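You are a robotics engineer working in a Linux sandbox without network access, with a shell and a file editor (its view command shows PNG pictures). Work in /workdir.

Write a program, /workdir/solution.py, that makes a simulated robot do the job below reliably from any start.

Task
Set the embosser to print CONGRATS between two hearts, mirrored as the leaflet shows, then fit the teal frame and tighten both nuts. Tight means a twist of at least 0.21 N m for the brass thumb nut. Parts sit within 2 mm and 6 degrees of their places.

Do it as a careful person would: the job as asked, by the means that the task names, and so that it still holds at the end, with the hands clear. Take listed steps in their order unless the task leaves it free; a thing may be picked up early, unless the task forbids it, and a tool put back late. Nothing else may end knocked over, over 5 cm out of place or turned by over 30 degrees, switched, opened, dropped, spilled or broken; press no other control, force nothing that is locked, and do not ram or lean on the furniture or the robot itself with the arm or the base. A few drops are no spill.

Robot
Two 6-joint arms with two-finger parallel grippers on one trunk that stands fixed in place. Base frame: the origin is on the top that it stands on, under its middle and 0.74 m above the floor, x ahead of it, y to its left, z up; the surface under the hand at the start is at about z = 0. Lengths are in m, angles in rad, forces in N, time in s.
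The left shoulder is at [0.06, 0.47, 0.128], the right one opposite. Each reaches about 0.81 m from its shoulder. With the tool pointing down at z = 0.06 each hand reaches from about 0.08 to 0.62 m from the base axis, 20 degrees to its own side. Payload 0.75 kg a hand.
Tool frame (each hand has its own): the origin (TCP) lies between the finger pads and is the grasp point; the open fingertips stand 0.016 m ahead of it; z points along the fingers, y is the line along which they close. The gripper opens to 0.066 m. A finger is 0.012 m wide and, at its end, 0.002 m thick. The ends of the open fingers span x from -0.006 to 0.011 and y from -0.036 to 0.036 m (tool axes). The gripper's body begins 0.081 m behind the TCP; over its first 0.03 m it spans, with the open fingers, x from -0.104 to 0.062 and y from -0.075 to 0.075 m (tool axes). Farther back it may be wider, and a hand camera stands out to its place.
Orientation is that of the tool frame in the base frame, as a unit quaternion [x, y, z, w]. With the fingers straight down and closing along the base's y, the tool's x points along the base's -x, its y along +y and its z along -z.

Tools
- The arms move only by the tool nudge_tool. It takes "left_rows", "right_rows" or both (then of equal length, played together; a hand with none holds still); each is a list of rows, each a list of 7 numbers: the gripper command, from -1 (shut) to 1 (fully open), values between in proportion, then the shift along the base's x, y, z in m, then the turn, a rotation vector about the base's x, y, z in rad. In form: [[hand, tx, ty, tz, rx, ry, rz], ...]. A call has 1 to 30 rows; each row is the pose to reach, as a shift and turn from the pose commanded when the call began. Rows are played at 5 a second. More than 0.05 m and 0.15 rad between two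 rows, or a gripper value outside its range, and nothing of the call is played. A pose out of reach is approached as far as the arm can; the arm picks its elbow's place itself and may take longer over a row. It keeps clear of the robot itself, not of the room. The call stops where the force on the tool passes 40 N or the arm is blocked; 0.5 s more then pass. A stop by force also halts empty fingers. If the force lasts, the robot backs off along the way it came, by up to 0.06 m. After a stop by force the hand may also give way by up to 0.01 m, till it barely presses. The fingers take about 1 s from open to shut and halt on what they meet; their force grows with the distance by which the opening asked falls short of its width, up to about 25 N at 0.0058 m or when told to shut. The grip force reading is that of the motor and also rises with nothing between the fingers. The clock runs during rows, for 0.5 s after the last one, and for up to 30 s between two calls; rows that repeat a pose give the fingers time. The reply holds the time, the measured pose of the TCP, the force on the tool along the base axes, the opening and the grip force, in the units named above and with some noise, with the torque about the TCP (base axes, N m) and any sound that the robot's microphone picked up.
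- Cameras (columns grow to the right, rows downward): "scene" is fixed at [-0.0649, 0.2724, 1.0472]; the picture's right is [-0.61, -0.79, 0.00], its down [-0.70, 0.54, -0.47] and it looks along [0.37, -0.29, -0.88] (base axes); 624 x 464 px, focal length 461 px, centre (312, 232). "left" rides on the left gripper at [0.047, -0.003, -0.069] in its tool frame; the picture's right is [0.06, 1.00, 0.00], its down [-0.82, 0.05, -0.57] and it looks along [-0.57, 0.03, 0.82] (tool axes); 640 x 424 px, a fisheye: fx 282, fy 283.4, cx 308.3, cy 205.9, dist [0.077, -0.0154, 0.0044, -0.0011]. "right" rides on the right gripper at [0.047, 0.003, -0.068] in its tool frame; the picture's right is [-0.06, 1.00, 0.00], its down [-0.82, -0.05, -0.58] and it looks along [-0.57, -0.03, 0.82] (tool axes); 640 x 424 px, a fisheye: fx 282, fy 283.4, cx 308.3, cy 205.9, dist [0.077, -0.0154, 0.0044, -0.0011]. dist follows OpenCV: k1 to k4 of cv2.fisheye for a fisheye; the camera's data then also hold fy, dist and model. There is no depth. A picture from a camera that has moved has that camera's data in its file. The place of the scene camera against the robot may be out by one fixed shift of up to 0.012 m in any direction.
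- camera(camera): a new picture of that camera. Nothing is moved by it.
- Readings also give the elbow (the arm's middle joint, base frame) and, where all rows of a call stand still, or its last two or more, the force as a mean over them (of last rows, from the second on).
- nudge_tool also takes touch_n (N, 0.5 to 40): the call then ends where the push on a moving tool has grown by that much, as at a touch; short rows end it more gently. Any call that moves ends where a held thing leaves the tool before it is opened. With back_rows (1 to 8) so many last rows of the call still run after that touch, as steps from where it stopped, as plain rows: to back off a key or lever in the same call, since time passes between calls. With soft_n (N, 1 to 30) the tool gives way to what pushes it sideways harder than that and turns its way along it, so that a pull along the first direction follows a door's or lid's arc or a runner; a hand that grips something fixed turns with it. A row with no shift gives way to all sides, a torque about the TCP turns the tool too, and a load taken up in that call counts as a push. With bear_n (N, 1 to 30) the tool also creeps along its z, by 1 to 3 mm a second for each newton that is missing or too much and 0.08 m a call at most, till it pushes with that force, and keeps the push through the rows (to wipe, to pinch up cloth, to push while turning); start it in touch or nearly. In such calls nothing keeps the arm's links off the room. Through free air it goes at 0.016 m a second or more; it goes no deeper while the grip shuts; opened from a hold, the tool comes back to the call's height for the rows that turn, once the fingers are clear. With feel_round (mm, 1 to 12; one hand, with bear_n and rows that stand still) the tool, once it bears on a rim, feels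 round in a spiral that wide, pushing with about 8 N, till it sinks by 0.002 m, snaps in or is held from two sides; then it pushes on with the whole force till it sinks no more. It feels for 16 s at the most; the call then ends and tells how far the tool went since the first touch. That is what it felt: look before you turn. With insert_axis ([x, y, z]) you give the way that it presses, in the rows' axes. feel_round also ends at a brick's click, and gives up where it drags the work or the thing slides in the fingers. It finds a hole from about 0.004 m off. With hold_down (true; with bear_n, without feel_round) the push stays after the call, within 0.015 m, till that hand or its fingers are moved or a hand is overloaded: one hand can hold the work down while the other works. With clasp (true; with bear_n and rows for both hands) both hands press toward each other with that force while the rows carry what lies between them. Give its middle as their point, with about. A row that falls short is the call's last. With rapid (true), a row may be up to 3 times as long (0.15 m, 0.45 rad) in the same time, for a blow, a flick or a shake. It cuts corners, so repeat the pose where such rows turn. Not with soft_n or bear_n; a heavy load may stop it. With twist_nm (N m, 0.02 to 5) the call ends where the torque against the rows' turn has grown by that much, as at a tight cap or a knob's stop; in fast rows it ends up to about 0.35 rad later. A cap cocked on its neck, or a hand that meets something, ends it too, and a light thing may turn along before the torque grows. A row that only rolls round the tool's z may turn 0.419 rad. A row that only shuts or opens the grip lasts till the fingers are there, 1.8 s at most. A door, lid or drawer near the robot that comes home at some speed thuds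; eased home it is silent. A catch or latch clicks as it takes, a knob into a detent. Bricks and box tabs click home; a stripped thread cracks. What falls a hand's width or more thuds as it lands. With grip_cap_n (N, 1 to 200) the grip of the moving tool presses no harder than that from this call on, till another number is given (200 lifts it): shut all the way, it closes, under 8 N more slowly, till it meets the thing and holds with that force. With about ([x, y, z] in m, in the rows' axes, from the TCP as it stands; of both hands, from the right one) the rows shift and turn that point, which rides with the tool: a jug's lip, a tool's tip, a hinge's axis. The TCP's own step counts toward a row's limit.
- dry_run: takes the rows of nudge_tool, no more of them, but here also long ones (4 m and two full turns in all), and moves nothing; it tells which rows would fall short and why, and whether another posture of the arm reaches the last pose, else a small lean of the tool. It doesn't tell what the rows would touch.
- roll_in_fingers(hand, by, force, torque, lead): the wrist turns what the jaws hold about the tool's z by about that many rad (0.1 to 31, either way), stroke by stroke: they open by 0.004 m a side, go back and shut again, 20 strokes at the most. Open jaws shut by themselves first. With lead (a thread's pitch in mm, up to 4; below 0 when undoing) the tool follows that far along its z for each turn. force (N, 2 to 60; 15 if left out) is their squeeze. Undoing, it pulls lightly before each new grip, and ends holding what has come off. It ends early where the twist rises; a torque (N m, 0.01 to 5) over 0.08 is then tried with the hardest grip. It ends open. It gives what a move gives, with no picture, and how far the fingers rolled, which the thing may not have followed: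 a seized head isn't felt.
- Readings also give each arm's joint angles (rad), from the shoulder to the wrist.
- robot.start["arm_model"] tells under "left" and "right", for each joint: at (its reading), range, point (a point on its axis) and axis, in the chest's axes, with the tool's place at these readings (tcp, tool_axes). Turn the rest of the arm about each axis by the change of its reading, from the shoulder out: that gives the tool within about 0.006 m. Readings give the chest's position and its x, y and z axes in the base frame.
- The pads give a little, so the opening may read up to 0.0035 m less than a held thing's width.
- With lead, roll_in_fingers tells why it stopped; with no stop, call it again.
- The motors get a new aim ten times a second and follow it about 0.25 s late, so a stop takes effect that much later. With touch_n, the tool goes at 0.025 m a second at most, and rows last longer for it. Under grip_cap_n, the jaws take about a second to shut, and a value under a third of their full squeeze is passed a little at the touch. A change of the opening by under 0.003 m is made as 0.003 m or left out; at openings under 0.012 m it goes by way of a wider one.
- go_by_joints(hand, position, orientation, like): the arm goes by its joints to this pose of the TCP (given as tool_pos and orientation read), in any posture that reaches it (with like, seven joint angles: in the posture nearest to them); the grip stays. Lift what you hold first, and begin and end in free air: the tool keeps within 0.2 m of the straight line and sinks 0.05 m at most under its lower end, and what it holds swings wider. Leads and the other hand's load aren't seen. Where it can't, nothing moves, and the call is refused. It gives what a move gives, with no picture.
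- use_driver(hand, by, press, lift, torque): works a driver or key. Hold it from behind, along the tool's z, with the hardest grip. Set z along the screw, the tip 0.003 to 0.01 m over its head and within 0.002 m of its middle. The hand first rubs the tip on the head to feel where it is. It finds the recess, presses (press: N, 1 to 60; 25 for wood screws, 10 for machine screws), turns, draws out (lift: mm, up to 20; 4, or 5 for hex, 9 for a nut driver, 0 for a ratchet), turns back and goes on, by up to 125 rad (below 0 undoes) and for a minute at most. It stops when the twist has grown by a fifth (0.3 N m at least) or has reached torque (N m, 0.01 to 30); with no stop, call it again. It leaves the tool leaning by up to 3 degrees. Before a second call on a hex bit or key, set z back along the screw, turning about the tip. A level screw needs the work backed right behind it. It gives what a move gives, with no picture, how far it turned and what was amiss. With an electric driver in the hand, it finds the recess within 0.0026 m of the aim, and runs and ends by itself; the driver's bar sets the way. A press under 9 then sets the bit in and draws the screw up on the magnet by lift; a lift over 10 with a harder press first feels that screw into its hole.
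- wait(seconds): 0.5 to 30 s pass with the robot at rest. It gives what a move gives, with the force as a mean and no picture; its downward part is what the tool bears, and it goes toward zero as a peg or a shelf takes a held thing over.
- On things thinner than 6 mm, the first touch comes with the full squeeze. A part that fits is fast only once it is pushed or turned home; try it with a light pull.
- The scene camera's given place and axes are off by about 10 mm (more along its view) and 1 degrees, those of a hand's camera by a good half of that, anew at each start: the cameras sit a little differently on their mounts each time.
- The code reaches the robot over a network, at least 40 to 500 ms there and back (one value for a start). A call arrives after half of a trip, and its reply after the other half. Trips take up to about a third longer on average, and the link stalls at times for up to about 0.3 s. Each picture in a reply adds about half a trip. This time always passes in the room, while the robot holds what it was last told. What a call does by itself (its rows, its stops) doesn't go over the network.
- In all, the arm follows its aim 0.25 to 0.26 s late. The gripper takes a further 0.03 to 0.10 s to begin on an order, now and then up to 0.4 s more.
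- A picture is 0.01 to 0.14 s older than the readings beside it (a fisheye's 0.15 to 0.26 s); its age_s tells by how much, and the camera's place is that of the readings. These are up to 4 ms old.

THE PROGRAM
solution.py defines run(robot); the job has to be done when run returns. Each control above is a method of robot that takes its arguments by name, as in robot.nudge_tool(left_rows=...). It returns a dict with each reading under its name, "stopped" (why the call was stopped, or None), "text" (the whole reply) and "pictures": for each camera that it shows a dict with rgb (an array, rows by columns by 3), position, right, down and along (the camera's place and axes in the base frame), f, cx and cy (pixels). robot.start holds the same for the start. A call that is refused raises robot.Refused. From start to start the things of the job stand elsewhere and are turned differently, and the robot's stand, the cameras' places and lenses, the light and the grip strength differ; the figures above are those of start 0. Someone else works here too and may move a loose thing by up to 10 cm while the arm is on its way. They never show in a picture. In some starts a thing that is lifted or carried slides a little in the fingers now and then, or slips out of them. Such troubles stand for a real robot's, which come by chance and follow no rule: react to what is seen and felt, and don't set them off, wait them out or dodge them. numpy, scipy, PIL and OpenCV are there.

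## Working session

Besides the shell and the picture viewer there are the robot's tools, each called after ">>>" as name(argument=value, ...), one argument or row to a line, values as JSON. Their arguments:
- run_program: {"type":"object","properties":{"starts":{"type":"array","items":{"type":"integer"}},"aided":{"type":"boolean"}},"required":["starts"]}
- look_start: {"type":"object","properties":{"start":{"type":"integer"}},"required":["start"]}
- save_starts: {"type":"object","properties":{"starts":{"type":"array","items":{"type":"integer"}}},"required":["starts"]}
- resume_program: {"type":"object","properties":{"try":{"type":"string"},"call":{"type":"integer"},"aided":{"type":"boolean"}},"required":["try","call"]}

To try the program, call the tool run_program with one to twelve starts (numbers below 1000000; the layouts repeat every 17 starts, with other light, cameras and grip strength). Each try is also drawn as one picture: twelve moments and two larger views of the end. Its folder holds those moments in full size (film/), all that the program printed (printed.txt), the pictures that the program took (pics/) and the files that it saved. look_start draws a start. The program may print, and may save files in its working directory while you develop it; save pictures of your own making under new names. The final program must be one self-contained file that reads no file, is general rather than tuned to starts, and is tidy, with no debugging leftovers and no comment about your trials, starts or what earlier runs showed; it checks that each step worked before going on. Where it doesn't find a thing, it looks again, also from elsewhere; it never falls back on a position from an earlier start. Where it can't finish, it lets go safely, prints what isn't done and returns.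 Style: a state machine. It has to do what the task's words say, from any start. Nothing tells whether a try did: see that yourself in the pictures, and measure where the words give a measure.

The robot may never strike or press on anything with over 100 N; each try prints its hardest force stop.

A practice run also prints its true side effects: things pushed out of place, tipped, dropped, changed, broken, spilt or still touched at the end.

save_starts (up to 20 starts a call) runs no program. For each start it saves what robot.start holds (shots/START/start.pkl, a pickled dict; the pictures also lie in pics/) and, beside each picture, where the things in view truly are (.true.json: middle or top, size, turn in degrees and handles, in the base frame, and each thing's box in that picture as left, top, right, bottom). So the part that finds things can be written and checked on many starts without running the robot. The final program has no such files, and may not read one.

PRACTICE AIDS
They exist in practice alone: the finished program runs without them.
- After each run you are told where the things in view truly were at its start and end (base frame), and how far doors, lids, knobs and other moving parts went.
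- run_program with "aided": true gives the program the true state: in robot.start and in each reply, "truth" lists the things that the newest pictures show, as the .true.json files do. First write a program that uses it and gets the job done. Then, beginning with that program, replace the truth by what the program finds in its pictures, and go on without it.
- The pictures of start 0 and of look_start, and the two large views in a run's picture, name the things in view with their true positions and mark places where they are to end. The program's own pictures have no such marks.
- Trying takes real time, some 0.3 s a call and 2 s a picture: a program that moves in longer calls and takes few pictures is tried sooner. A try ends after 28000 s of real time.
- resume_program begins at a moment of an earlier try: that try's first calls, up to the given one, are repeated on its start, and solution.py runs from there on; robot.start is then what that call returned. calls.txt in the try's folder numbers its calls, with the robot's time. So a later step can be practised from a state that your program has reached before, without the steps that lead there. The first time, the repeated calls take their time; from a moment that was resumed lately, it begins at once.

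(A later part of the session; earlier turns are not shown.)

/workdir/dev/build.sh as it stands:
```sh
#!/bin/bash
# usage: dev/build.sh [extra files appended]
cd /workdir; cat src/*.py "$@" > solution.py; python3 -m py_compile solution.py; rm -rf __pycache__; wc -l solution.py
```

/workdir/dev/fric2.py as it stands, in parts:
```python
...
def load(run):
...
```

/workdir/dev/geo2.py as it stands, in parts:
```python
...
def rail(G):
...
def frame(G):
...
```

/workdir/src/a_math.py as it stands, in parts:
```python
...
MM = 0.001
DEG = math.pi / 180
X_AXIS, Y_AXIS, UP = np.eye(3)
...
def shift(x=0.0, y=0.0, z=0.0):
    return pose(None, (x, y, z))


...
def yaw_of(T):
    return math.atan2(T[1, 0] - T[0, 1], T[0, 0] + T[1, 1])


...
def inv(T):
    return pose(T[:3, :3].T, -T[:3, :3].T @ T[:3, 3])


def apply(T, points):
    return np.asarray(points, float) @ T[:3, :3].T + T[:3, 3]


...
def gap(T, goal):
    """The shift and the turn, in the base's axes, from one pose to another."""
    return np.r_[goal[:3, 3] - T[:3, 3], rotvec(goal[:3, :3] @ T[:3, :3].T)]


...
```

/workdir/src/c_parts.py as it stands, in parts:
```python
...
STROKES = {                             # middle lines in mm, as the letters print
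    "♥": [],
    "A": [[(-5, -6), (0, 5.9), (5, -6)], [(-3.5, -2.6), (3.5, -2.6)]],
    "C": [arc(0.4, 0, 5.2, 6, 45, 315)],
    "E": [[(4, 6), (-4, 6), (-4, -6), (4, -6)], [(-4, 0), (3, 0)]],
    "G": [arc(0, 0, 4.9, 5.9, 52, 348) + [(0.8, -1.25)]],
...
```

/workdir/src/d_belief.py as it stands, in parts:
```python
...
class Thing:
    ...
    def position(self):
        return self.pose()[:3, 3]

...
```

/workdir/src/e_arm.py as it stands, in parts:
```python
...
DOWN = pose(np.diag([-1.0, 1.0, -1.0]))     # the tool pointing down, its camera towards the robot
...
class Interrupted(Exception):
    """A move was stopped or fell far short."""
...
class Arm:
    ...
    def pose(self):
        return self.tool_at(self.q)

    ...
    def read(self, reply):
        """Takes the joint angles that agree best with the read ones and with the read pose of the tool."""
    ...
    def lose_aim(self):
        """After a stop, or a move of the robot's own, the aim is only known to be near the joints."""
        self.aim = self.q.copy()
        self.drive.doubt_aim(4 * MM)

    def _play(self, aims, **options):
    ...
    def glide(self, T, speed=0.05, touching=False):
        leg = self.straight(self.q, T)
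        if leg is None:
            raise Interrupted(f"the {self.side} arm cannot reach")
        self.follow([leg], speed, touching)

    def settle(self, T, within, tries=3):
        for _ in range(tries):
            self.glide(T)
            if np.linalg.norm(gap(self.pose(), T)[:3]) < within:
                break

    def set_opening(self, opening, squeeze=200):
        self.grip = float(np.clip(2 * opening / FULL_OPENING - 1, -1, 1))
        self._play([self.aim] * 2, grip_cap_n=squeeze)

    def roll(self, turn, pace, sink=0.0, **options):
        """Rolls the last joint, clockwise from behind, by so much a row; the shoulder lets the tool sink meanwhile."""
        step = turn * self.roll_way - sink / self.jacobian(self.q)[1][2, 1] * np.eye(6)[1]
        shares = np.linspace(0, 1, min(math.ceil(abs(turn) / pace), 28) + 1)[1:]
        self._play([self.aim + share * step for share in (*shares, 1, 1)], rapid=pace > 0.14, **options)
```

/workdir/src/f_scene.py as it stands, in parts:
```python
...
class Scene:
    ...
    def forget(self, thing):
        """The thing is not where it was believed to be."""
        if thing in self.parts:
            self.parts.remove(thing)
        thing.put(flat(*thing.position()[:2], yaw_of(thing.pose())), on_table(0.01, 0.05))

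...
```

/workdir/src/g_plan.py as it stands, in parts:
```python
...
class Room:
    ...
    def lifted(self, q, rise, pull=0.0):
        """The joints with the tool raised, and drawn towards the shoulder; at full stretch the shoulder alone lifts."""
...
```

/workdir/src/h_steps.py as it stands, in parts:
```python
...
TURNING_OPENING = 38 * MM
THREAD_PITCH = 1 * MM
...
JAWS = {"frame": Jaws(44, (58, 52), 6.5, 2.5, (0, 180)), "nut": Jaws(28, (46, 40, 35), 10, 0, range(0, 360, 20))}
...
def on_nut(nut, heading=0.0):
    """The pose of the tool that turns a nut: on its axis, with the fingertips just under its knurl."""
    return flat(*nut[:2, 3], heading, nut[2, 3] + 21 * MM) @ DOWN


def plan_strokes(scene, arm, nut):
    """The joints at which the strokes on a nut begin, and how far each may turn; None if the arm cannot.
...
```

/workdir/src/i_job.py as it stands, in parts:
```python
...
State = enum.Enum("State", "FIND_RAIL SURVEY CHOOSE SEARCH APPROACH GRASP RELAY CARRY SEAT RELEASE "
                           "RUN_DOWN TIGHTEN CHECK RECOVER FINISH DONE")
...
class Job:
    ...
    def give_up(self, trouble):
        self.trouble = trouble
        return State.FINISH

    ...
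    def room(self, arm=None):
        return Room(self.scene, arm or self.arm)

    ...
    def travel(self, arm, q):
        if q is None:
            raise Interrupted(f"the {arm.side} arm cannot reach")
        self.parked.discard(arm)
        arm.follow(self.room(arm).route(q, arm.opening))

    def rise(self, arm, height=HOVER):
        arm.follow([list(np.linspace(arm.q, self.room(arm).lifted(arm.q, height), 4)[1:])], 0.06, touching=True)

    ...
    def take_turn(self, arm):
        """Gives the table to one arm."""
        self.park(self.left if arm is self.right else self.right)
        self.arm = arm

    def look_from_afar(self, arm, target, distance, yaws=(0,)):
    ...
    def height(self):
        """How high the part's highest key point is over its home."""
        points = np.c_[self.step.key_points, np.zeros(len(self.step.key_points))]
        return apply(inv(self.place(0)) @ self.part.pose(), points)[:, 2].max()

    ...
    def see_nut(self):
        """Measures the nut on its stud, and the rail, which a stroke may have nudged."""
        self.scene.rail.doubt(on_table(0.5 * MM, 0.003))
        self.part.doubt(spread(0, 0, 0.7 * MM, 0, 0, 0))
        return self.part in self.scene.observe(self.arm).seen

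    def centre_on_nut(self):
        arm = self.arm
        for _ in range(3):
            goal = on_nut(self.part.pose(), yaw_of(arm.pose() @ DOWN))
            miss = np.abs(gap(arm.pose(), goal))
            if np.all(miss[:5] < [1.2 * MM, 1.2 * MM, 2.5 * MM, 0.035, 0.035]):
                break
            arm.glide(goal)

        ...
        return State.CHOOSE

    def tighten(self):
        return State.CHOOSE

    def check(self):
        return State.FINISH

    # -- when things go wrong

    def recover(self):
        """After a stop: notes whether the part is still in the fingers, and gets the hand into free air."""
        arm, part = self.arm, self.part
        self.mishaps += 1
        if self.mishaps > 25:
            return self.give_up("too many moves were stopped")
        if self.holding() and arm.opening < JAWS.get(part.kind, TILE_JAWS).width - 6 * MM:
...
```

```bash
cd /workdir; cat > /tmp/l.py <<'E'
import pickle,sys
L=pickle.load(open(sys.argv[1]+'/log.pkl','rb'))
for i,(n,k,r) in enumerate(L):
    if n=='roll_in_fingers':
        t=[l for l in r['text'].split('\n') if not l.startswith(('left_','right_','chest','right joints'))]
        print(i,k,t,[ (x['yaw'],x['centre'][2]) for x in r.get('truth',[]) if 'nut' in x['name']])
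E
python3 /tmp/l.py runs/010_start0 | cut -c1-420
```

```text
372 {'hand': 'right', 'by': 12.5, 'lead': 1.0, 'torque': 0.33} ['clock: 940.3', 'fingers rolled: 5.62', 'strokes: 7'] [(36.0, 0.045), (-9.0, 0.009)]
374 {'hand': 'right', 'by': 12.5, 'lead': 1.0, 'torque': 0.33} ['clock: 1001.1', 'fingers rolled: 0.017', 'strokes: 1', 'stopped: the grip shut on nothing'] [(33.0, 0.045), (-9.0, 0.009)]
376 {'hand': 'right', 'by': 12.5, 'lead': 1.0, 'torque': 0.33} ['clock: 1004.1', 'fingers rolled: 0.0', 'strokes: 0', 'stopped: the jaws are shut, and hold nothing'] [(33.0, 0.045), (-9.0, 0.009)]
378 {'hand': 'right', 'by': 12.5, 'lead': 1.0, 'torque': 0.33} ['clock: 1006.4', 'fingers rolled: 0.0', 'strokes: 0', 'stopped: the jaws are shut, and hold nothing'] [(32.0, 0.045), (-9.0, 0.009)]
380 {'hand': 'right', 'by': 12.5, 'lead': 1.0, 'torque': 0.33} ['clock: 1009.4', 'fingers rolled: 0.0', 'strokes: 0', 'stopped: the jaws are shut, and hold nothing'] [(32.0, 0.045), (-9.0, 0.009)]
382 {'hand': 'right', 'by': 12.5, 'lead': 1.0, 'torque': 0.33} ['clock: 1080.6', 'fingers rolled: 0.052', 'strokes: 3'] [(26.0, 0.045), (-9.0, 0.009)]
384 {'hand': 'right', 'by': 12.5, 'lead': 1.0, 'torque': 0.33} ['clock: 1165.4', 'fingers rolled: 0.0', 'strokes: 1', 'stopped: the grip shut on nothing'] [(27.0, 0.045), (-9.0, 0.009)]
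386 {'hand': 'right', 'by': 12.5, 'lead': 1.0, 'torque': 0.33} ['clock: 1168.4', 'fingers rolled: 0.0', 'strokes: 0', 'stopped: the jaws are shut, and hold nothing'] [(28.0, 0.045), (-9.0, 0.009)]
407 {'hand': 'right', 'by': 12.5, 'lead': 1.0, 'torque': 0.33} ['clock: 1278.0', 'fingers rolled: 0.052', 'strokes: 3'] [(28.0, 0.045), (-101.0, 0.045)]
409 {'hand': 'right', 'by': 12.5, 'lead': 1.0, 'torque': 0.33} ['clock: 1331.8', 'fingers rolled: 0.052', 'strokes: 3', 'stopped: the arm has no room for the strokes'] [(27.0, 0.045), (-101.0, 0.045)]
411 {'hand': 'right', 'by': 12.5, 'lead': 1.0, 'torque': 0.33} ['clock: 1386.2', 'fingers rolled: 0.227', 'strokes: 2', 'stopped: the twist at the wrist rose to the torque asked for'] [(27.0, 0.045), (-101.0, 0.045)]
413 {'hand': 'right', 'by': 12.5, 'lead': 1.0, 'torque': 0.33} ['clock: 1418.5', 'fingers rolled: 0.0', 'strokes: 0', 'stopped: the grip shut on nothing'] [(27.0, 0.045), (-101.0, 0.045)]
415 {'hand': 'right', 'by': 12.5, 'lead': 1.0, 'torque': 0.33} ['clock: 1421.4', 'fingers rolled: 0.0', 'strokes: 0', 'stopped: the jaws are shut, and hold nothing'] [(27.0, 0.045), (-101.0, 0.045)]
417 {'hand': 'right', 'by': 12.5, 'lead': 1.0, 'torque': 0.33} ['clock: 1424.3', 'fingers rolled: 0.0', 'strokes: 0', 'stopped: the jaws are shut, and hold nothing'] [(27.0, 0.045), (-101.0, 0.045)]
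419 {'hand': 'right', 'by': 12.5, 'lead': 1.0, 'torque': 0.33} ['clock: 1427.2', 'fingers rolled: 0.0', 'strokes: 0', 'stopped: the jaws are shut, and hold nothing'] [(27.0, 0.045), (-101.0, 0.045)]
421 {'hand': 'right', 'by': 12.5, 'lead': 1.0, 'torque': 0.33} ['clock: 1430.2', 'fingers rolled: 0.0', 'strokes: 0', 'stopped: the jaws are shut, and hold nothing'] [(27.0, 0.045), (-101.0, 0.045)]
```

```bash
cd /workdir; cat > dev/x5.py <<'E'
RESUME=("/workdir/runs/014_start0", 457)
def tr(job):
    t=[x for x in job.robot.now if 'nut' in x['name'] and x['centre'][2]>.02]+[x for x in job.robot.now if 'rail' in x['name']]
    return t[0]['yaw']-t[1]['yaw']-89
def experiment(job):
    arm,part,scene=job.arm,job.part,job.scene; start=arm.q.copy()
    for tw,dz in ((.15,0),(.22,0),(.25,0),(.3,0),(.3,3),(.35,3),(.4,3),(.5,3)):
        goal=on_nut(part.pose(),yaw_of(arm.pose()@DOWN))@shift(0,0,dz*MM)
        arm.settle(goal,.9*MM); c=job.robot.clock
        r=arm.read(job.robot.roll_in_fingers(hand=arm.side,by=2,lead=1,torque=tw)); arm.lose_aim()
        at=(inv(arm.pose())@part.pose())[:3,3]*1e3
        t=[l for l in r['text'].split('\n') if not l.startswith(('left_','right_','chest','right joints','clock'))]
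        arm.set_opening(TURNING_OPENING); arm.roll((start-arm.q)@arm.roll_way,.42); job.see_nut()
        print(tw,dz,t,'t %.0f'%(job.robot.clock-c),at,'yaw',tr(job),job.scene.rail.position()*1e3)
    job.rise(arm)
E
dev/build.sh dev/rec.py dev/x5.py
```

```text
1939 solution.py
```

>>> resume_program(
  try="014_start0",
  call=457,
  aided=true,
)

```text
start 0: the program ran to its end; ended at 1357 s after 56 calls; force stops 0; side effects: none; picture: runs/018_start0/film.png
truly, at the start (base frame, m): embosser rail middle [0.312, -0.127, 0.021], turned -89.0 degrees; heart tile middle [0.224, -0.059, 0.013], turned 88.0 degrees; letter c tile middle [0.252, 0.169, 0.013], turned -141.0 degrees; letter o tile middle [0.213, -0.189, 0.013], turned -85.0 degrees; letter n tile middle [0.226, 0.067, 0.013], turned 113.0 degrees; letter g tile middle [0.25, 0.225, 0.013], turned -159.0 degrees; letter r tile middle [0.17, -0.336, 0.013], turned -38.0 degrees; letter a tile middle [0.094, -0.205, 0.013], turned -20.0 degrees; letter t tile middle [0.166, -0.389, 0.013], turned -26.0 degrees; letter s tile middle [0.145, -0.136, 0.013], turned -135.0 degrees; heart tile middle [0.103, 0.011, 0.013], turned -133.0 degrees; clamp frame middle [0.4, -0.142, 0.005], turned -88.0 degrees; brass thumb nut middle [0.292, 0.106, 0.009], turned -1.0 degrees; brass thumb nut middle [0.277, -0.343, 0.009], turned -9.0 degrees; paper crimper leaflet middle [0.539, 0.475, 0.133], turned -90.0 degrees; hand wheel middle [0.403, 0.475, 0.014], turned 90.0 degrees
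truly, at the end (base frame, m): embosser rail middle [0.332, -0.108, 0.021], turned -79.0 degrees; heart tile middle [0.35, -0.201, 0.027], turned -79.0 degrees; letter c tile middle [0.346, -0.18, 0.027], turned -79.0 degrees; letter o tile middle [0.342, -0.16, 0.027], turned -79.0 degrees; letter n tile middle [0.338, -0.139, 0.027], turned 101.0 degrees; letter g tile middle [0.334, -0.119, 0.027], turned -79.0 degrees; letter r tile middle [0.33, -0.098, 0.027], turned -79.0 degrees; letter a tile middle [0.326, -0.078, 0.027], turned -79.0 degrees; letter t tile middle [0.322, -0.057, 0.027], turned -79.0 degrees; letter s tile middle [0.318, -0.037, 0.027], turned 101.0 degrees; heart tile middle [0.315, -0.016, 0.027], turned -79.0 degrees; clamp frame middle [0.332, -0.107, 0.025], turned 101.0 degrees; brass thumb nut middle [0.359, -0.249, 0.039], turned 8.0 degrees; brass thumb nut middle [0.277, -0.343, 0.009], turned -9.0 degrees; letter p tile middle [0.343, -0.35, 0.013], turned -97.0 degrees; letter e tile middle [0.188, -0.265, 0.013], turned -86.0 degrees
0.15 0 ['fingers rolled: 0.332', 'strokes: 2', 'stopped: the twist at the wrist rose to the torque asked for'] t 45 [ 2.2  1.8 17.5] yaw -1.0 [ 314.9 -132.6    0.4]
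0.22 0 ['fingers rolled: 0.524', 'strokes: 2', 'stopped: the twist at the wrist rose to the torque asked for'] t 46 [ 1.1 -0.3 17.3] yaw -2.0 [ 314.9 -132.5    0.3]
0.25 0 ['fingers rolled: 0.873', 'strokes: 3'] t 74 [-6.1  5.8 17.8] yaw -2.0 [ 314.6 -134.     0.4]
0.3 0 ['fingers rolled: 0.524', 'strokes: 2', 'stopped: it turns too hard, or the strokes slip, at about 0.19 N m'] t 34 [-0.2  0.2 20.4] yaw -2.0 [ 314.6 -134.     0.4]
0.3 3 ['fingers rolled: 0.0', 'strokes: 0', 'stopped: the jaws are shut, and hold nothing'] t 7 [-6.   5.8 19.7] yaw -1.0 [ 317.6 -134.6    0.3]
0.35 3 ['fingers rolled: 0.454', 'strokes: 2', 'stopped: the twist at the wrist rose to the torque asked for'] t 48 [-6.8 -8.5 17.9] yaw -2.0 [ 317.6 -134.5    0.3]
0.4 3 ['fingers rolled: 0.0', 'strokes: 0', 'stopped: the jaws are shut, and hold nothing'] t 6 [ 1.1  3.5 17.9] yaw -2.0 [ 317.5 -134.6    0.3]
0.5 3 ['fingers rolled: 0.0', 'strokes: 0', 'stopped: the jaws are shut, and hold nothing'] t 7 [ 0.9  3.1 18.2] yaw -2.0 [ 317.5 -134.6    0.3]
errors [array([-0.2,  0. , -0.3, -2.2,  1.3, -2.8]), array([-1. ,  2.5, -4.4,  0.2,  4.3, -0.4])] clock 1357.1
```

```bash
cd /workdir; cat > dev/x5.py <<'E'
RESUME=("/workdir/runs/014_start0", 457)
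def tr(job):
    t=[x for x in job.robot.now if 'nut' in x['name'] and x['centre'][2]>.02]+[x for x in job.robot.now if 'rail' in x['name']]
    return t[0]['yaw']-t[1]['yaw']-89
def experiment(job):
    arm,part,scene=job.arm,job.part,job.scene; start=arm.q.copy()
    for dz in (0,0,3,4,4.5,5,5,0):
        goal=on_nut(part.pose(),yaw_of(arm.pose()@DOWN))@shift(0,0,dz*MM)
        arm.settle(goal,.6*MM)
        at=(inv(arm.pose())@part.pose())[:3,3]*1e3
        arm.set_opening(0); q0=arm.q[5]; out=[]
        for k in range(16):
            out.append((abs(arm.q[5]-q0)/DEG,arm.twist*100,tr(job),arm.opening*1e3,job.robot.last['right_wrist_force'][2]))
            arm.roll(2.5*DEG,.03)
        at2=(inv(arm.pose())@part.pose())[:3,3]*1e3
        o=np.array(out); print('dz',dz,at,at2)
        for name,c,f in zip(('dq','tw','yaw','op','fz'),o.T,('%5.0f',)*3+('%5.1f','%5.0f')): print('%3s'%name,''.join(f%v for v in c))
        arm.set_opening(TURNING_OPENING); arm.roll((start-arm.q)@arm.roll_way,.42); job.see_nut()
    job.rise(arm)
E
dev/build.sh dev/rec.py dev/x5.py
```

```text
1943 solution.py
```

>>> resume_program(
  try="014_start0",
  call=457,
  aided=true,
)

```text
start 0: the program ran to its end; ended at 1323 s after 181 calls; force stops 0; side effects: none; picture: runs/019_start0/film.png
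truly, at the start (base frame, m): embosser rail middle [0.312, -0.127, 0.021], turned -89.0 degrees; heart tile middle [0.224, -0.059, 0.013], turned 88.0 degrees; letter c tile middle [0.252, 0.169, 0.013], turned -141.0 degrees; letter o tile middle [0.213, -0.189, 0.013], turned -85.0 degrees; letter n tile middle [0.226, 0.067, 0.013], turned 113.0 degrees; letter g tile middle [0.25, 0.225, 0.013], turned -159.0 degrees; letter r tile middle [0.17, -0.336, 0.013], turned -38.0 degrees; letter a tile middle [0.094, -0.205, 0.013], turned -20.0 degrees; letter t tile middle [0.166, -0.389, 0.013], turned -26.0 degrees; letter s tile middle [0.145, -0.136, 0.013], turned -135.0 degrees; heart tile middle [0.103, 0.011, 0.013], turned -133.0 degrees; clamp frame middle [0.4, -0.142, 0.005], turned -88.0 degrees; brass thumb nut middle [0.292, 0.106, 0.009], turned -1.0 degrees; brass thumb nut middle [0.277, -0.343, 0.009], turned -9.0 degrees; paper crimper leaflet middle [0.539, 0.475, 0.133], turned -90.0 degrees; hand wheel middle [0.403, 0.475, 0.014], turned 90.0 degrees
truly, at the end (base frame, m): embosser rail middle [0.318, -0.125, 0.021], turned -87.0 degrees; heart tile middle [0.324, -0.219, 0.027], turned -87.0 degrees; letter c tile middle [0.322, -0.198, 0.027], turned -87.0 degrees; letter o tile middle [0.321, -0.177, 0.027], turned -87.0 degrees; letter n tile middle [0.32, -0.157, 0.027], turned 93.0 degrees; letter g tile middle [0.319, -0.136, 0.027], turned -87.0 degrees; letter r tile middle [0.318, -0.115, 0.027], turned -87.0 degrees; letter a tile middle [0.316, -0.094, 0.027], turned -87.0 degrees; letter t tile middle [0.315, -0.073, 0.027], turned -86.0 degrees; letter s tile middle [0.314, -0.052, 0.027], turned 93.0 degrees; heart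 tile middle [0.313, -0.031, 0.027], turned -87.0 degrees; clamp frame middle [0.318, -0.124, 0.025], turned 93.0 degrees; brass thumb nut middle [0.326, -0.268, 0.039], turned -69.0 degrees; brass thumb nut middle [0.277, -0.343, 0.009], turned -9.0 degrees; letter p tile middle [0.343, -0.35, 0.013], turned -97.0 degrees; letter e tile middle [0.188, -0.265, 0.013], turned -86.0 degrees
0   -1    0    1   -0   -0    3    0   -0   -0    2    2    2    1
dz 4 [-0.2 -0.5 17.2] [ 2.   0.2 17.1]
 dq     0    2    4    7    9   12   14   17   19   22   25   27   29   32   34   37
 tw    13   25   31   33   29   27   33   27   31   28   25   27   27   27   22   15
yaw    -7   -8  -10  -13  -15  -17  -18  -19  -20  -21  -22  -22  -23  -23  -24  -24
 op  26.6 26.6 26.6 26.6 26.6 26.6 26.9 26.9 26.9 26.9 26.9 26.9 26.9 26.9 26.6 26.6
 fz     1    1    6    5    6    4    6    3    3    7    3    2    2    1    3    3
dz 4.5 [ 1.   0.3 17. ] [ 1.8 -0.2 17. ]
 dq     0    1    4    6    9   11   14   16   19   22   24   27   29   32   35   37
 tw    -4   32   20   29   18   24   25   38   29   24   29   25   31   32   25   31
yaw   -24  -24  -24  -24  -24  -25  -26  -27  -29  -32  -33  -35  -37  -40  -41  -43
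 op  26.9 26.9 26.6 26.6 26.6 26.3 26.3 26.3 26.3 26.3 26.3 26.6 26.6 26.6 26.6 26.6
 fz     8    8    4    8    6    1    2    6    3    2    2    2    5    6    4    7
dz 5 [ 1.1  0.4 17.2] [-3.1 -0.3 17. ]
 dq     0    2    4    7    9   11   14   17   19   21   24   27   29   32   34   37
 tw    -8   34   31   30   34   45   40   29   36   35   41   38   38   18   33   32
yaw   -44  -44  -45  -47  -48  -50  -52  -53  -53  -55  -55  -56  -56  -57  -57  -57
 op  26.6 26.3 26.3 26.3 26.6 26.6 26.6 26.6 26.6 26.9 26.9 26.9 26.9 26.9 26.6 26.6
 fz     8    8    8    8    7    7   10    8    7   11   11   10   12   12   12   12
dz 5 [ 1.2  0.2 17.2] [-1.6  0.6 17.2]
 dq     0    1    4    7    9   11   14   16   19   21   24   27   29   31   34   36
 tw   -12   35   39   26   30   33   28   33   33   45   37   36   38   33   41   33
yaw   -57  -58  -59  -59  -59  -59  -60  -60  -61  -62  -64  -65  -66  -68  -69  -71
 op  26.9 26.9 26.9 26.6 26.6 26.6 26.3 26.3 26.3 26.3 26.6 26.6 26.6 26.6 26.6 26.6
 fz     9    8    8    8    8    8    8    8    8    8    9    8   11   12   11   11
dz 0 [ 0.2  0.2 20.6] [-3.2  5.5 21.5]
 dq     0    2    4    6    9   13   15   17   20   22   25   26   29   33   35   37
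 tw     6   38   38   44   35    8   21   22   23   31   28   44   36    8    6   11
yaw   -71  -72  -71  -71  -71  -71  -71  -71  -71  -71  -71  -71  -72  -72  -71  -71
 op  26.3 26.3 26.6 26.6 26.9 26.9 26.6 26.3 26.0 26.0 26.0 26.0 25.2 24.6 24.1 23.5
 fz     0   -0   -0   -0   -0   -0    0   -0    1    1   -1   -0    1   -0   -0    0
errors [array([-0.2,  0. , -0.3, -2.2,  1.3, -2.8]), array([-1. ,  2.5, -4.4,  0.2,  4.3, -0.4])] clock 1323.2
```

```bash
cd /workdir; head -20 runs/019_start0/printed.txt
```

```text
dz 0 [-0.7 -0.4 21.8] [-4.3  0.3 21.4]
 dq     0    2    4    6    9   12   14   16   19   21   24   27   30   32   35   37
 tw    -2   13   27   29   36   32   31   37   43   48   45   43   39   42   32   29
yaw    13   13   13   12   10    8    7    5    3    1    1    0    0    0   -1   -1
 op  26.6 26.3 26.3 26.3 26.3 26.3 26.3 26.3 26.6 26.6 26.6 26.6 26.9 26.9 26.6 26.6
 fz     0    0    0    0    3    2    3    4   -1    4    5    4    6    4    8    8
dz 0 [ 0.2  0.2 20.6] [-3.5 -0.5 20.6]
 dq     0    2    4    7   10   12   15   17   19   22   24   27   29   32   34   37
 tw     3   33   31   24   21   20   15   24   38   42   51   46   43   48   44   46
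yaw    -1   -1   -1   -1   -1   -1   -1   -1   -2   -2   -2   -3   -3   -4   -4   -4
 op  27.2 27.2 27.2 27.2 26.9 26.9 26.6 26.6 26.3 26.3 26.6 26.6 26.9 26.9 26.9 26.9
 fz     2    1    0    1    0   -0    1   -1    2    3    5    6    3    2    5    5
dz 3 [ 0.6  1.4 17.7] [-2.7  0.2 17.6]
 dq     0    2    4    7    9   12   14   18   20   22   24   27   29   32   34   37
 tw    21   41   37   33   29   16   26    5   16   31   36   44   48   49   44   41
yaw    -4   -4   -5   -5   -5   -5   -5   -5   -5   -5   -5   -5   -6   -6   -6   -6
 op  26.6 26.9 26.9 26.9 26.9 26.9 26.9 26.6 26.3 26.3 26.3 26.3 26.6 26.6 26.6 26.9
 fz     2    0    0   -1    0    1   -0   -0    3    0   -0   -0    2    2    2    1
dz 4 [-0.2 -0.5 17.2] [ 2.   0.2 17.1]
 dq     0    2    4    7    9   12   14   17   19   22   25   27   29   32   34   37
```

```bash
cd /workdir; cat > dev/x5.py <<'E'
RESUME=("/workdir/runs/014_start0", 457)
def tr(job):
    t=[x for x in job.robot.now if 'nut' in x['name'] and x['centre'][2]>.02]+[x for x in job.robot.now if 'rail' in x['name']]
    return t[0]['yaw']-t[1]['yaw']-89
def experiment(job):
    arm,part,scene=job.arm,job.part,job.scene; start=arm.q.copy()
    def stroke(turn,pace,dx,dz,**o):
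        goal=on_nut(part.pose(),yaw_of(arm.pose()@DOWN))@shift(-dx*MM,0,dz*MM)
        if np.abs(gap(arm.pose(),goal)[:3]).max()>.8*MM: arm.settle(goal,.9*MM)
        at=(inv(arm.pose())@part.pose())[:3,3]*1e3
        arm.grip=-1.0; q0=arm.q[5]
        n=math.ceil(turn/pace)
        try: arm._play([arm.aim]*4+[arm.aim+arm.roll_way*turn*k/n for k in list(range(1,n+1))+[n]],grip_cap_n=200,**o); st=''
        except Interrupted as e: st=' STOP' if 'torque' in str(e) else str(e)
        t=arm.twist; dq=abs(arm.q[5]-q0)/DEG; op=arm.opening*1e3; a2=(inv(arm.pose())@part.pose())[:3,3]*1e3
        arm.set_opening(TURNING_OPENING); arm.roll((start-arm.q)@arm.roll_way,.42); job.see_nut()
        return f"{tr(job):.0f}({t}{st} dq{dq:.0f} x{at[0]:.1f}>{a2[0]:.1f} z{at[2]:.1f} o{op:.1f})"
    for tw in (.1,.15,.2,.23,.26,.3,.33,.36,.4):
        print(tw,*[stroke(.6,.03,2,1.5,twist_nm=tw) for k in range(3)],job.scene.rail.position()[:2]*1e3)
    job.rise(arm)
E
dev/build.sh dev/rec.py dev/x5.py
```

```text
1944 solution.py
```

>>> resume_program(
  try="014_start0",
  call=457,
  aided=true,
)

```text
start 0: the program ran to its end; ended at 1442 s after 174 calls; force stops 0; side effects: none; picture: runs/020_start0/film.png
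truly, at the start (base frame, m): embosser rail middle [0.312, -0.127, 0.021], turned -89.0 degrees; heart tile middle [0.224, -0.059, 0.013], turned 88.0 degrees; letter c tile middle [0.252, 0.169, 0.013], turned -141.0 degrees; letter o tile middle [0.213, -0.189, 0.013], turned -85.0 degrees; letter n tile middle [0.226, 0.067, 0.013], turned 113.0 degrees; letter g tile middle [0.25, 0.225, 0.013], turned -159.0 degrees; letter r tile middle [0.17, -0.336, 0.013], turned -38.0 degrees; letter a tile middle [0.094, -0.205, 0.013], turned -20.0 degrees; letter t tile middle [0.166, -0.389, 0.013], turned -26.0 degrees; letter s tile middle [0.145, -0.136, 0.013], turned -135.0 degrees; heart tile middle [0.103, 0.011, 0.013], turned -133.0 degrees; clamp frame middle [0.4, -0.142, 0.005], turned -88.0 degrees; brass thumb nut middle [0.292, 0.106, 0.009], turned -1.0 degrees; brass thumb nut middle [0.277, -0.343, 0.009], turned -9.0 degrees; paper crimper leaflet middle [0.539, 0.475, 0.133], turned -90.0 degrees; hand wheel middle [0.403, 0.475, 0.014], turned 90.0 degrees
truly, at the end (base frame, m): embosser rail middle [0.315, -0.128, 0.021], turned -88.0 degrees; heart tile middle [0.318, -0.222, 0.027], turned -88.0 degrees; letter c tile middle [0.318, -0.201, 0.027], turned -88.0 degrees; letter o tile middle [0.317, -0.18, 0.027], turned -88.0 degrees; letter n tile middle [0.316, -0.16, 0.027], turned 92.0 degrees; letter g tile middle [0.315, -0.139, 0.027], turned -88.0 degrees; letter r tile middle [0.314, -0.118, 0.027], turned -88.0 degrees; letter a tile middle [0.314, -0.097, 0.027], turned -88.0 degrees; letter t tile middle [0.313, -0.076, 0.027], turned -87.0 degrees; letter s tile middle [0.312, -0.055, 0.027], turned 92.0 degrees; heart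 tile middle [0.312, -0.034, 0.027], turned -88.0 degrees; clamp frame middle [0.315, -0.127, 0.025], turned 92.0 degrees; brass thumb nut middle [0.321, -0.271, 0.039], turned -13.0 degrees; brass thumb nut middle [0.277, -0.343, 0.009], turned -9.0 degrees; letter p tile middle [0.343, -0.35, 0.013], turned -97.0 degrees; letter e tile middle [0.188, -0.265, 0.013], turned -86.0 degrees
0.1 12(-0.24 STOP dq6 x3.0>2.3 z20.6 o26.6) 8(-0.11 STOP dq13 x2.8>3.1 z18.6 o26.6) 8(-0.19 STOP dq12 x3.6>2.0 z20.0 o26.6) [ 315.2 -132.8]
0.15 7(-0.2 STOP dq13 x2.4>2.2 z19.9 o26.6) 7(-0.16 STOP dq12 x2.6>2.7 z20.0 o26.6) 2(0.23 dq35 x3.3>5.2 z20.8 o27.2) [ 315.8 -132.7]
0.2 2(0.0 STOP dq18 x4.5>3.7 z21.4 o26.6) 1(-0.12 STOP dq20 x4.0>3.2 z20.0 o26.6) 1(-0.04 STOP dq22 x3.2>4.4 z20.8 o26.6) [ 317.1 -132.9]
0.23 0(-0.18 STOP dq21 x2.3>3.4 z20.3 o26.6) -1(0.29 dq35 x3.1>3.6 z20.9 o27.2) -2(0.35 dq34 x2.3>2.5 z19.6 o27.2) [ 317.4 -133. ]
0.26 -3(0.33 dq34 x3.7>4.0 z21.2 o27.2) -4(0.03 STOP dq23 x2.1>2.8 z20.3 o26.6) -5(0.38 dq35 x4.3>6.8 z22.5 o26.9) [ 317.2 -133.2]
0.3 -6(0.43 dq33 x1.9>1.6 z19.7 o26.9) -7(-0.22 STOP dq29 x1.7>3.1 z19.4 o26.6) -7(0.37 dq34 x3.6>2.4 z20.0 o26.9) [ 317.2 -133.2]
0.33 -8(0.41 dq33 x2.5>2.0 z19.8 o26.9) -9(0.47 dq34 x1.7>-1.3 z17.8 o26.6) -10(0.46 dq33 x2.4>2.5 z20.2 o26.6) [ 317.4 -133.4]
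0.36 -11(0.37 dq34 x2.5>2.2 z19.9 o26.6) -11(0.42 dq34 x1.7>2.3 z19.6 o26.6) -12(0.38 dq33 x1.9>2.3 z19.5 o26.6) [ 317.5 -133.3]
0.4 -13(0.45 dq33 x2.2>1.4 z19.5 o26.6) -13(0.41 dq32 x1.2>1.5 z19.2 o26.6) -14(0.42 dq33 x1.3>-0.1 z19.2 o26.3) [ 317.4 -133.4]
errors [array([-0.2,  0. , -0.3, -2.2,  1.3, -2.8]), array([-1. ,  2.5, -4.4,  0.2,  4.3, -0.4])] clock 1441.7
```

```bash
cd /workdir; python3 - <<'E'
import re
p='src/i_job.py'; s=open(p).read()
a=s.index("    def centre_on_nut(self):"); b=s.index("    # -- when things go wrong")
s=s[:a]+'''    def centre_on_nut(self, offset=0.0):
        arm = self.arm
        for _ in range(3):
            goal = on_nut(self.part.pose(), yaw_of(arm.pose() @ DOWN)) @ shift(-offset)
            miss = np.abs(gap(arm.pose(), goal))
            if np.all(miss[:5] < [1.2 * MM, 1.2 * MM, 1.3 * MM, 0.035, 0.035]):
                break
            arm.glide(goal)

    def stroke(self, turn, pace, squeeze, twist):
        """Grips the nut, turns it, lets go and turns back; tells whether the nut resisted with that twist."""
        arm, start = self.arm, self.arm.q
        resisted = arm.screw(turn, pace, THREAD_PITCH, squeeze, twist)
        if abs(arm.opening - JAWS["nut"].width) > 6 * MM:
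            raise Interrupted("the nut is not between the fingers")
        arm.set_opening(TURNING_OPENING)
        arm.roll((start - arm.q) @ arm.roll_way)
        self.see_nut()
        return resisted

    def run_down(self):
        """Spins the nut down its stud, stroke by stroke, until it meets the frame."""
        part, step = self.part, self.step
        step.tries += 2
        arms = sorted(self.scene.arms, key=lambda arm: arm is not self.arm)
        arm, plan = next(((arm, plan) for arm in arms if (plan := plan_strokes(self.scene, arm, part))), (None, None))
        if plan is None:
            return self.give_up(f"there is no room to turn {step.name}")
        start, span = plan
        self.take_turn(arm)
        arm.set_opening(TURNING_OPENING)
        self.travel(arm, self.room().lifted(start, 0.025))
        if not self.see_nut():
            return State.CHECK
        for _ in range(math.ceil(1.5 * step.rest / THREAD_PITCH * 2 * math.pi / span)):
            self.centre_on_nut()
            if self.height() > 1.3 * THREAD_PITCH:
                self.stroke(span, 0.4, 10, SEATING_TWIST)
            elif self.stroke(min(span, 2.0), 0.1, FULL_SQUEEZE, SEATING_TWIST):
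                return State.TIGHTEN
        self.rise(arm)
        return State.CHOOSE

    def tighten(self):
        """Twists as hard as the pads hold, in short strokes, until the wrist has felt well over the twist asked for."""
        for twist in TIGHTENING_TWISTS:
            self.centre_on_nut(2 * MM)
            if self.stroke(0.6, 0.03, FULL_SQUEEZE, twist) and self.height() < 1 * MM:
                print(f"{self.step.name} holds a twist of {twist} N m")
                self.step.done = True
                break
        self.step.tries += 2
        self.rise(self.arm)
        return State.CHOOSE

    def check(self):
        """Looks along the rail; a part that is not in its place is taken up again, unless a later step covers it."""
        scene, placed, seen = self.scene, [step for step in self.steps if step.part], set()
        self.take_turn(self.right)
        for x, distance in ((0.09, 0.16), (0, 0.16), (-0.09, 0.16), (0.14, 0.13), (-0.14, 0.13), (0.04, 0.13), (-0.04, 0.13)):
            view = self.look_from_afar(self.arm, apply(scene.rail.pose(), x * X_AXIS), distance)
            if view and scene.rail not in view.seen:
                return State.FIND_RAIL
            seen |= view.seen if view else set()
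            if all(step.part in seen for step in placed):
                break
        self.checked = sum(step.done for step in self.steps)
        for step in placed:
            if step.part not in seen or not step.reached_by(step.part):
                if step.kind in STROKES and scene.frame.carrier:
                    return self.give_up(f"{step.name} is not in its place under the frame")
                self.last_seen = step.part.position()
                scene.forget(step.part)
                step.part, step.done, self.checked = None, False, 0
        return State.CHOOSE

'''+s[b:]
open(p,'w').write(s)
E
cat src/a_math.py src/d_belief.py
```

```text
import enum
import itertools
import math

import cv2
import numpy as np
from scipy.optimize import least_squares, linear_sum_assignment
from scipy.spatial.transform import Rotation

MM = 0.001
DEG = math.pi / 180
X_AXIS, Y_AXIS, UP = np.eye(3)


# ---------------------------------------------------------------- rigid motions

def rot(vector):
    return cv2.Rodrigues(np.asarray(vector, float))[0]


def rotvec(matrix):
    return Rotation.from_matrix(matrix).as_rotvec()


def pose(R=None, p=(0, 0, 0)):
    T = np.eye(4)
    if R is not None:
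        T[:3, :3] = R
    T[:3, 3] = p
    return T


def shift(x=0.0, y=0.0, z=0.0):
    return pose(None, (x, y, z))


def flat(x, y, yaw, z=0.0):
    return pose(rot(UP * yaw), (x, y, z))


def yaw_of(T):
    return math.atan2(T[1, 0] - T[0, 1], T[0, 0] + T[1, 1])


def tilt_of(T):
    return math.acos(np.clip(T[2, 2], -1, 1))


def inv(T):
    return pose(T[:3, :3].T, -T[:3, :3].T @ T[:3, 3])


def apply(T, points):
    return np.asarray(points, float) @ T[:3, :3].T + T[:3, 3]


def step_to_pose(step):
    return pose(rot(step[3:]), step[:3])


def pose_to_step(T):
    return np.r_[T[:3, 3], rotvec(T[:3, :3])]


def gap(T, goal):
    """The shift and the turn, in the base's axes, from one pose to another."""
    return np.r_[goal[:3, 3] - T[:3, 3], rotvec(goal[:3, :3] @ T[:3, :3].T)]


def adjoint(T):
    """Carries a small step (shift, turn) from T's own axes into the axes that T is given in."""
    R, p = T[:3, :3], T[:3, 3]
    return np.block([[R, np.cross(p, R.T).T], [np.zeros((3, 3)), R]])


def spread(*sigmas):
    return np.diag(np.square(sigmas))


def wrap(angle):
    return (angle + math.pi) % (2 * math.pi) - math.pi


def unit(v):
    v = np.asarray(v, float)
    return v / (np.linalg.norm(v, axis=-1, keepdims=True) + 1e-12)


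def orthonormal(columns):
    u, _, vt = np.linalg.svd(np.array(columns, float).T)
    return u @ vt



# ---------------------------------------------------------------- what is known of every pose

class Belief:
    """A Kalman filter over the arms' joint errors, the cameras' mounts and the poses of the things."""

    def __init__(self):
        self.cov = np.zeros((0, 0))
        self.members = []

    def enrol(self, member, cov):
        member.slot = slice(len(self.cov), len(self.cov) + len(cov))
        self.cov = np.pad(self.cov, (0, len(cov)))
        self.cov[member.slot, member.slot] = cov
        self.members.append(member)

    def fade(self, slot, keep, cov):
        """Keeps a share of what is known of some states, and adds doubt to them."""
        self.cov[slot] *= keep
        self.cov[:, slot] *= keep
        self.cov[slot, slot] += cov

    def expect(self, thing, camera):
        """The thing's pose in the camera, and how it depends on the states."""
        T = thing.pose()
        return inv(camera.pose()) @ T, adjoint(inv(T)) @ (thing.sensitivity() - camera.sensitivity())

    def absorb(self, thing, camera, fit):
        trust = min(1.0, 50 / max(fit.count, 1))
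        info, pull = trust * fit.info, trust * fit.pull
        back = adjoint(inv(fit.T))
        noise = back @ spread(*mm(0.08, 0.08, 0.08), 0.0007, 0.0007, 0.0007) @ back.T
        applied = np.zeros(len(self.cov))
        for _ in range(3):
            T, H = self.expect(thing, camera)
            cross = self.cov @ H.T
            gain = cross @ np.linalg.inv(np.eye(6) + info @ (noise + H @ cross))
            change = gain @ (pull + info @ (pose_to_step(inv(T) @ fit.T) + H @ applied))
            for member in self.members:
                member.correct((change - applied)[member.slot])
            applied = change
        self.cov -= gain @ info @ cross.T
        self.cov = (self.cov + self.cov.T) / 2


class Thing:
    """Something rigid, placed relative to its carrier: the table (None), another thing or an arm."""

    def __init__(self, belief, kind, outline, local, cov, carrier=None):
        self.belief, self.kind, self.outline = belief, kind, outline
        self.local, self.carrier = local, carrier
        self.quality = 0.0
        belief.enrol(self, cov)

    def pose(self):
        return self.local if self.carrier is None else self.carrier.pose() @ self.local

    def position(self):
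        return self.pose()[:3, 3]

    def boxes(self):
        return moved_boxes(self.outline.boxes, self.pose())

    def sensitivity(self):
        S = np.zeros((6, len(self.belief.cov))) if self.carrier is None else self.carrier.sensitivity()
        S[:, self.slot] = adjoint(self.pose())
        return S

    def correct(self, step):
        self.local = self.local @ step_to_pose(step)

    def put(self, T, cov, carrier=None):
        """Forgets where it was: it is now at about T in the base frame, and rides on the carrier."""
        self.local, self.carrier = (T if carrier is None else inv(carrier.pose()) @ T), carrier
        self.belief.fade(self.slot, 0, cov)

    def doubt(self, cov):
        self.belief.fade(self.slot, 1, cov)


def on_table(shift_sigma, turn_sigma):
    return spread(shift_sigma, shift_sigma, 0.1 * MM, 0.001, 0.001, turn_sigma)


def anyhow(shift_sigma, turn_sigma):
    return spread(*[shift_sigma] * 3, *[turn_sigma] * 3)
```

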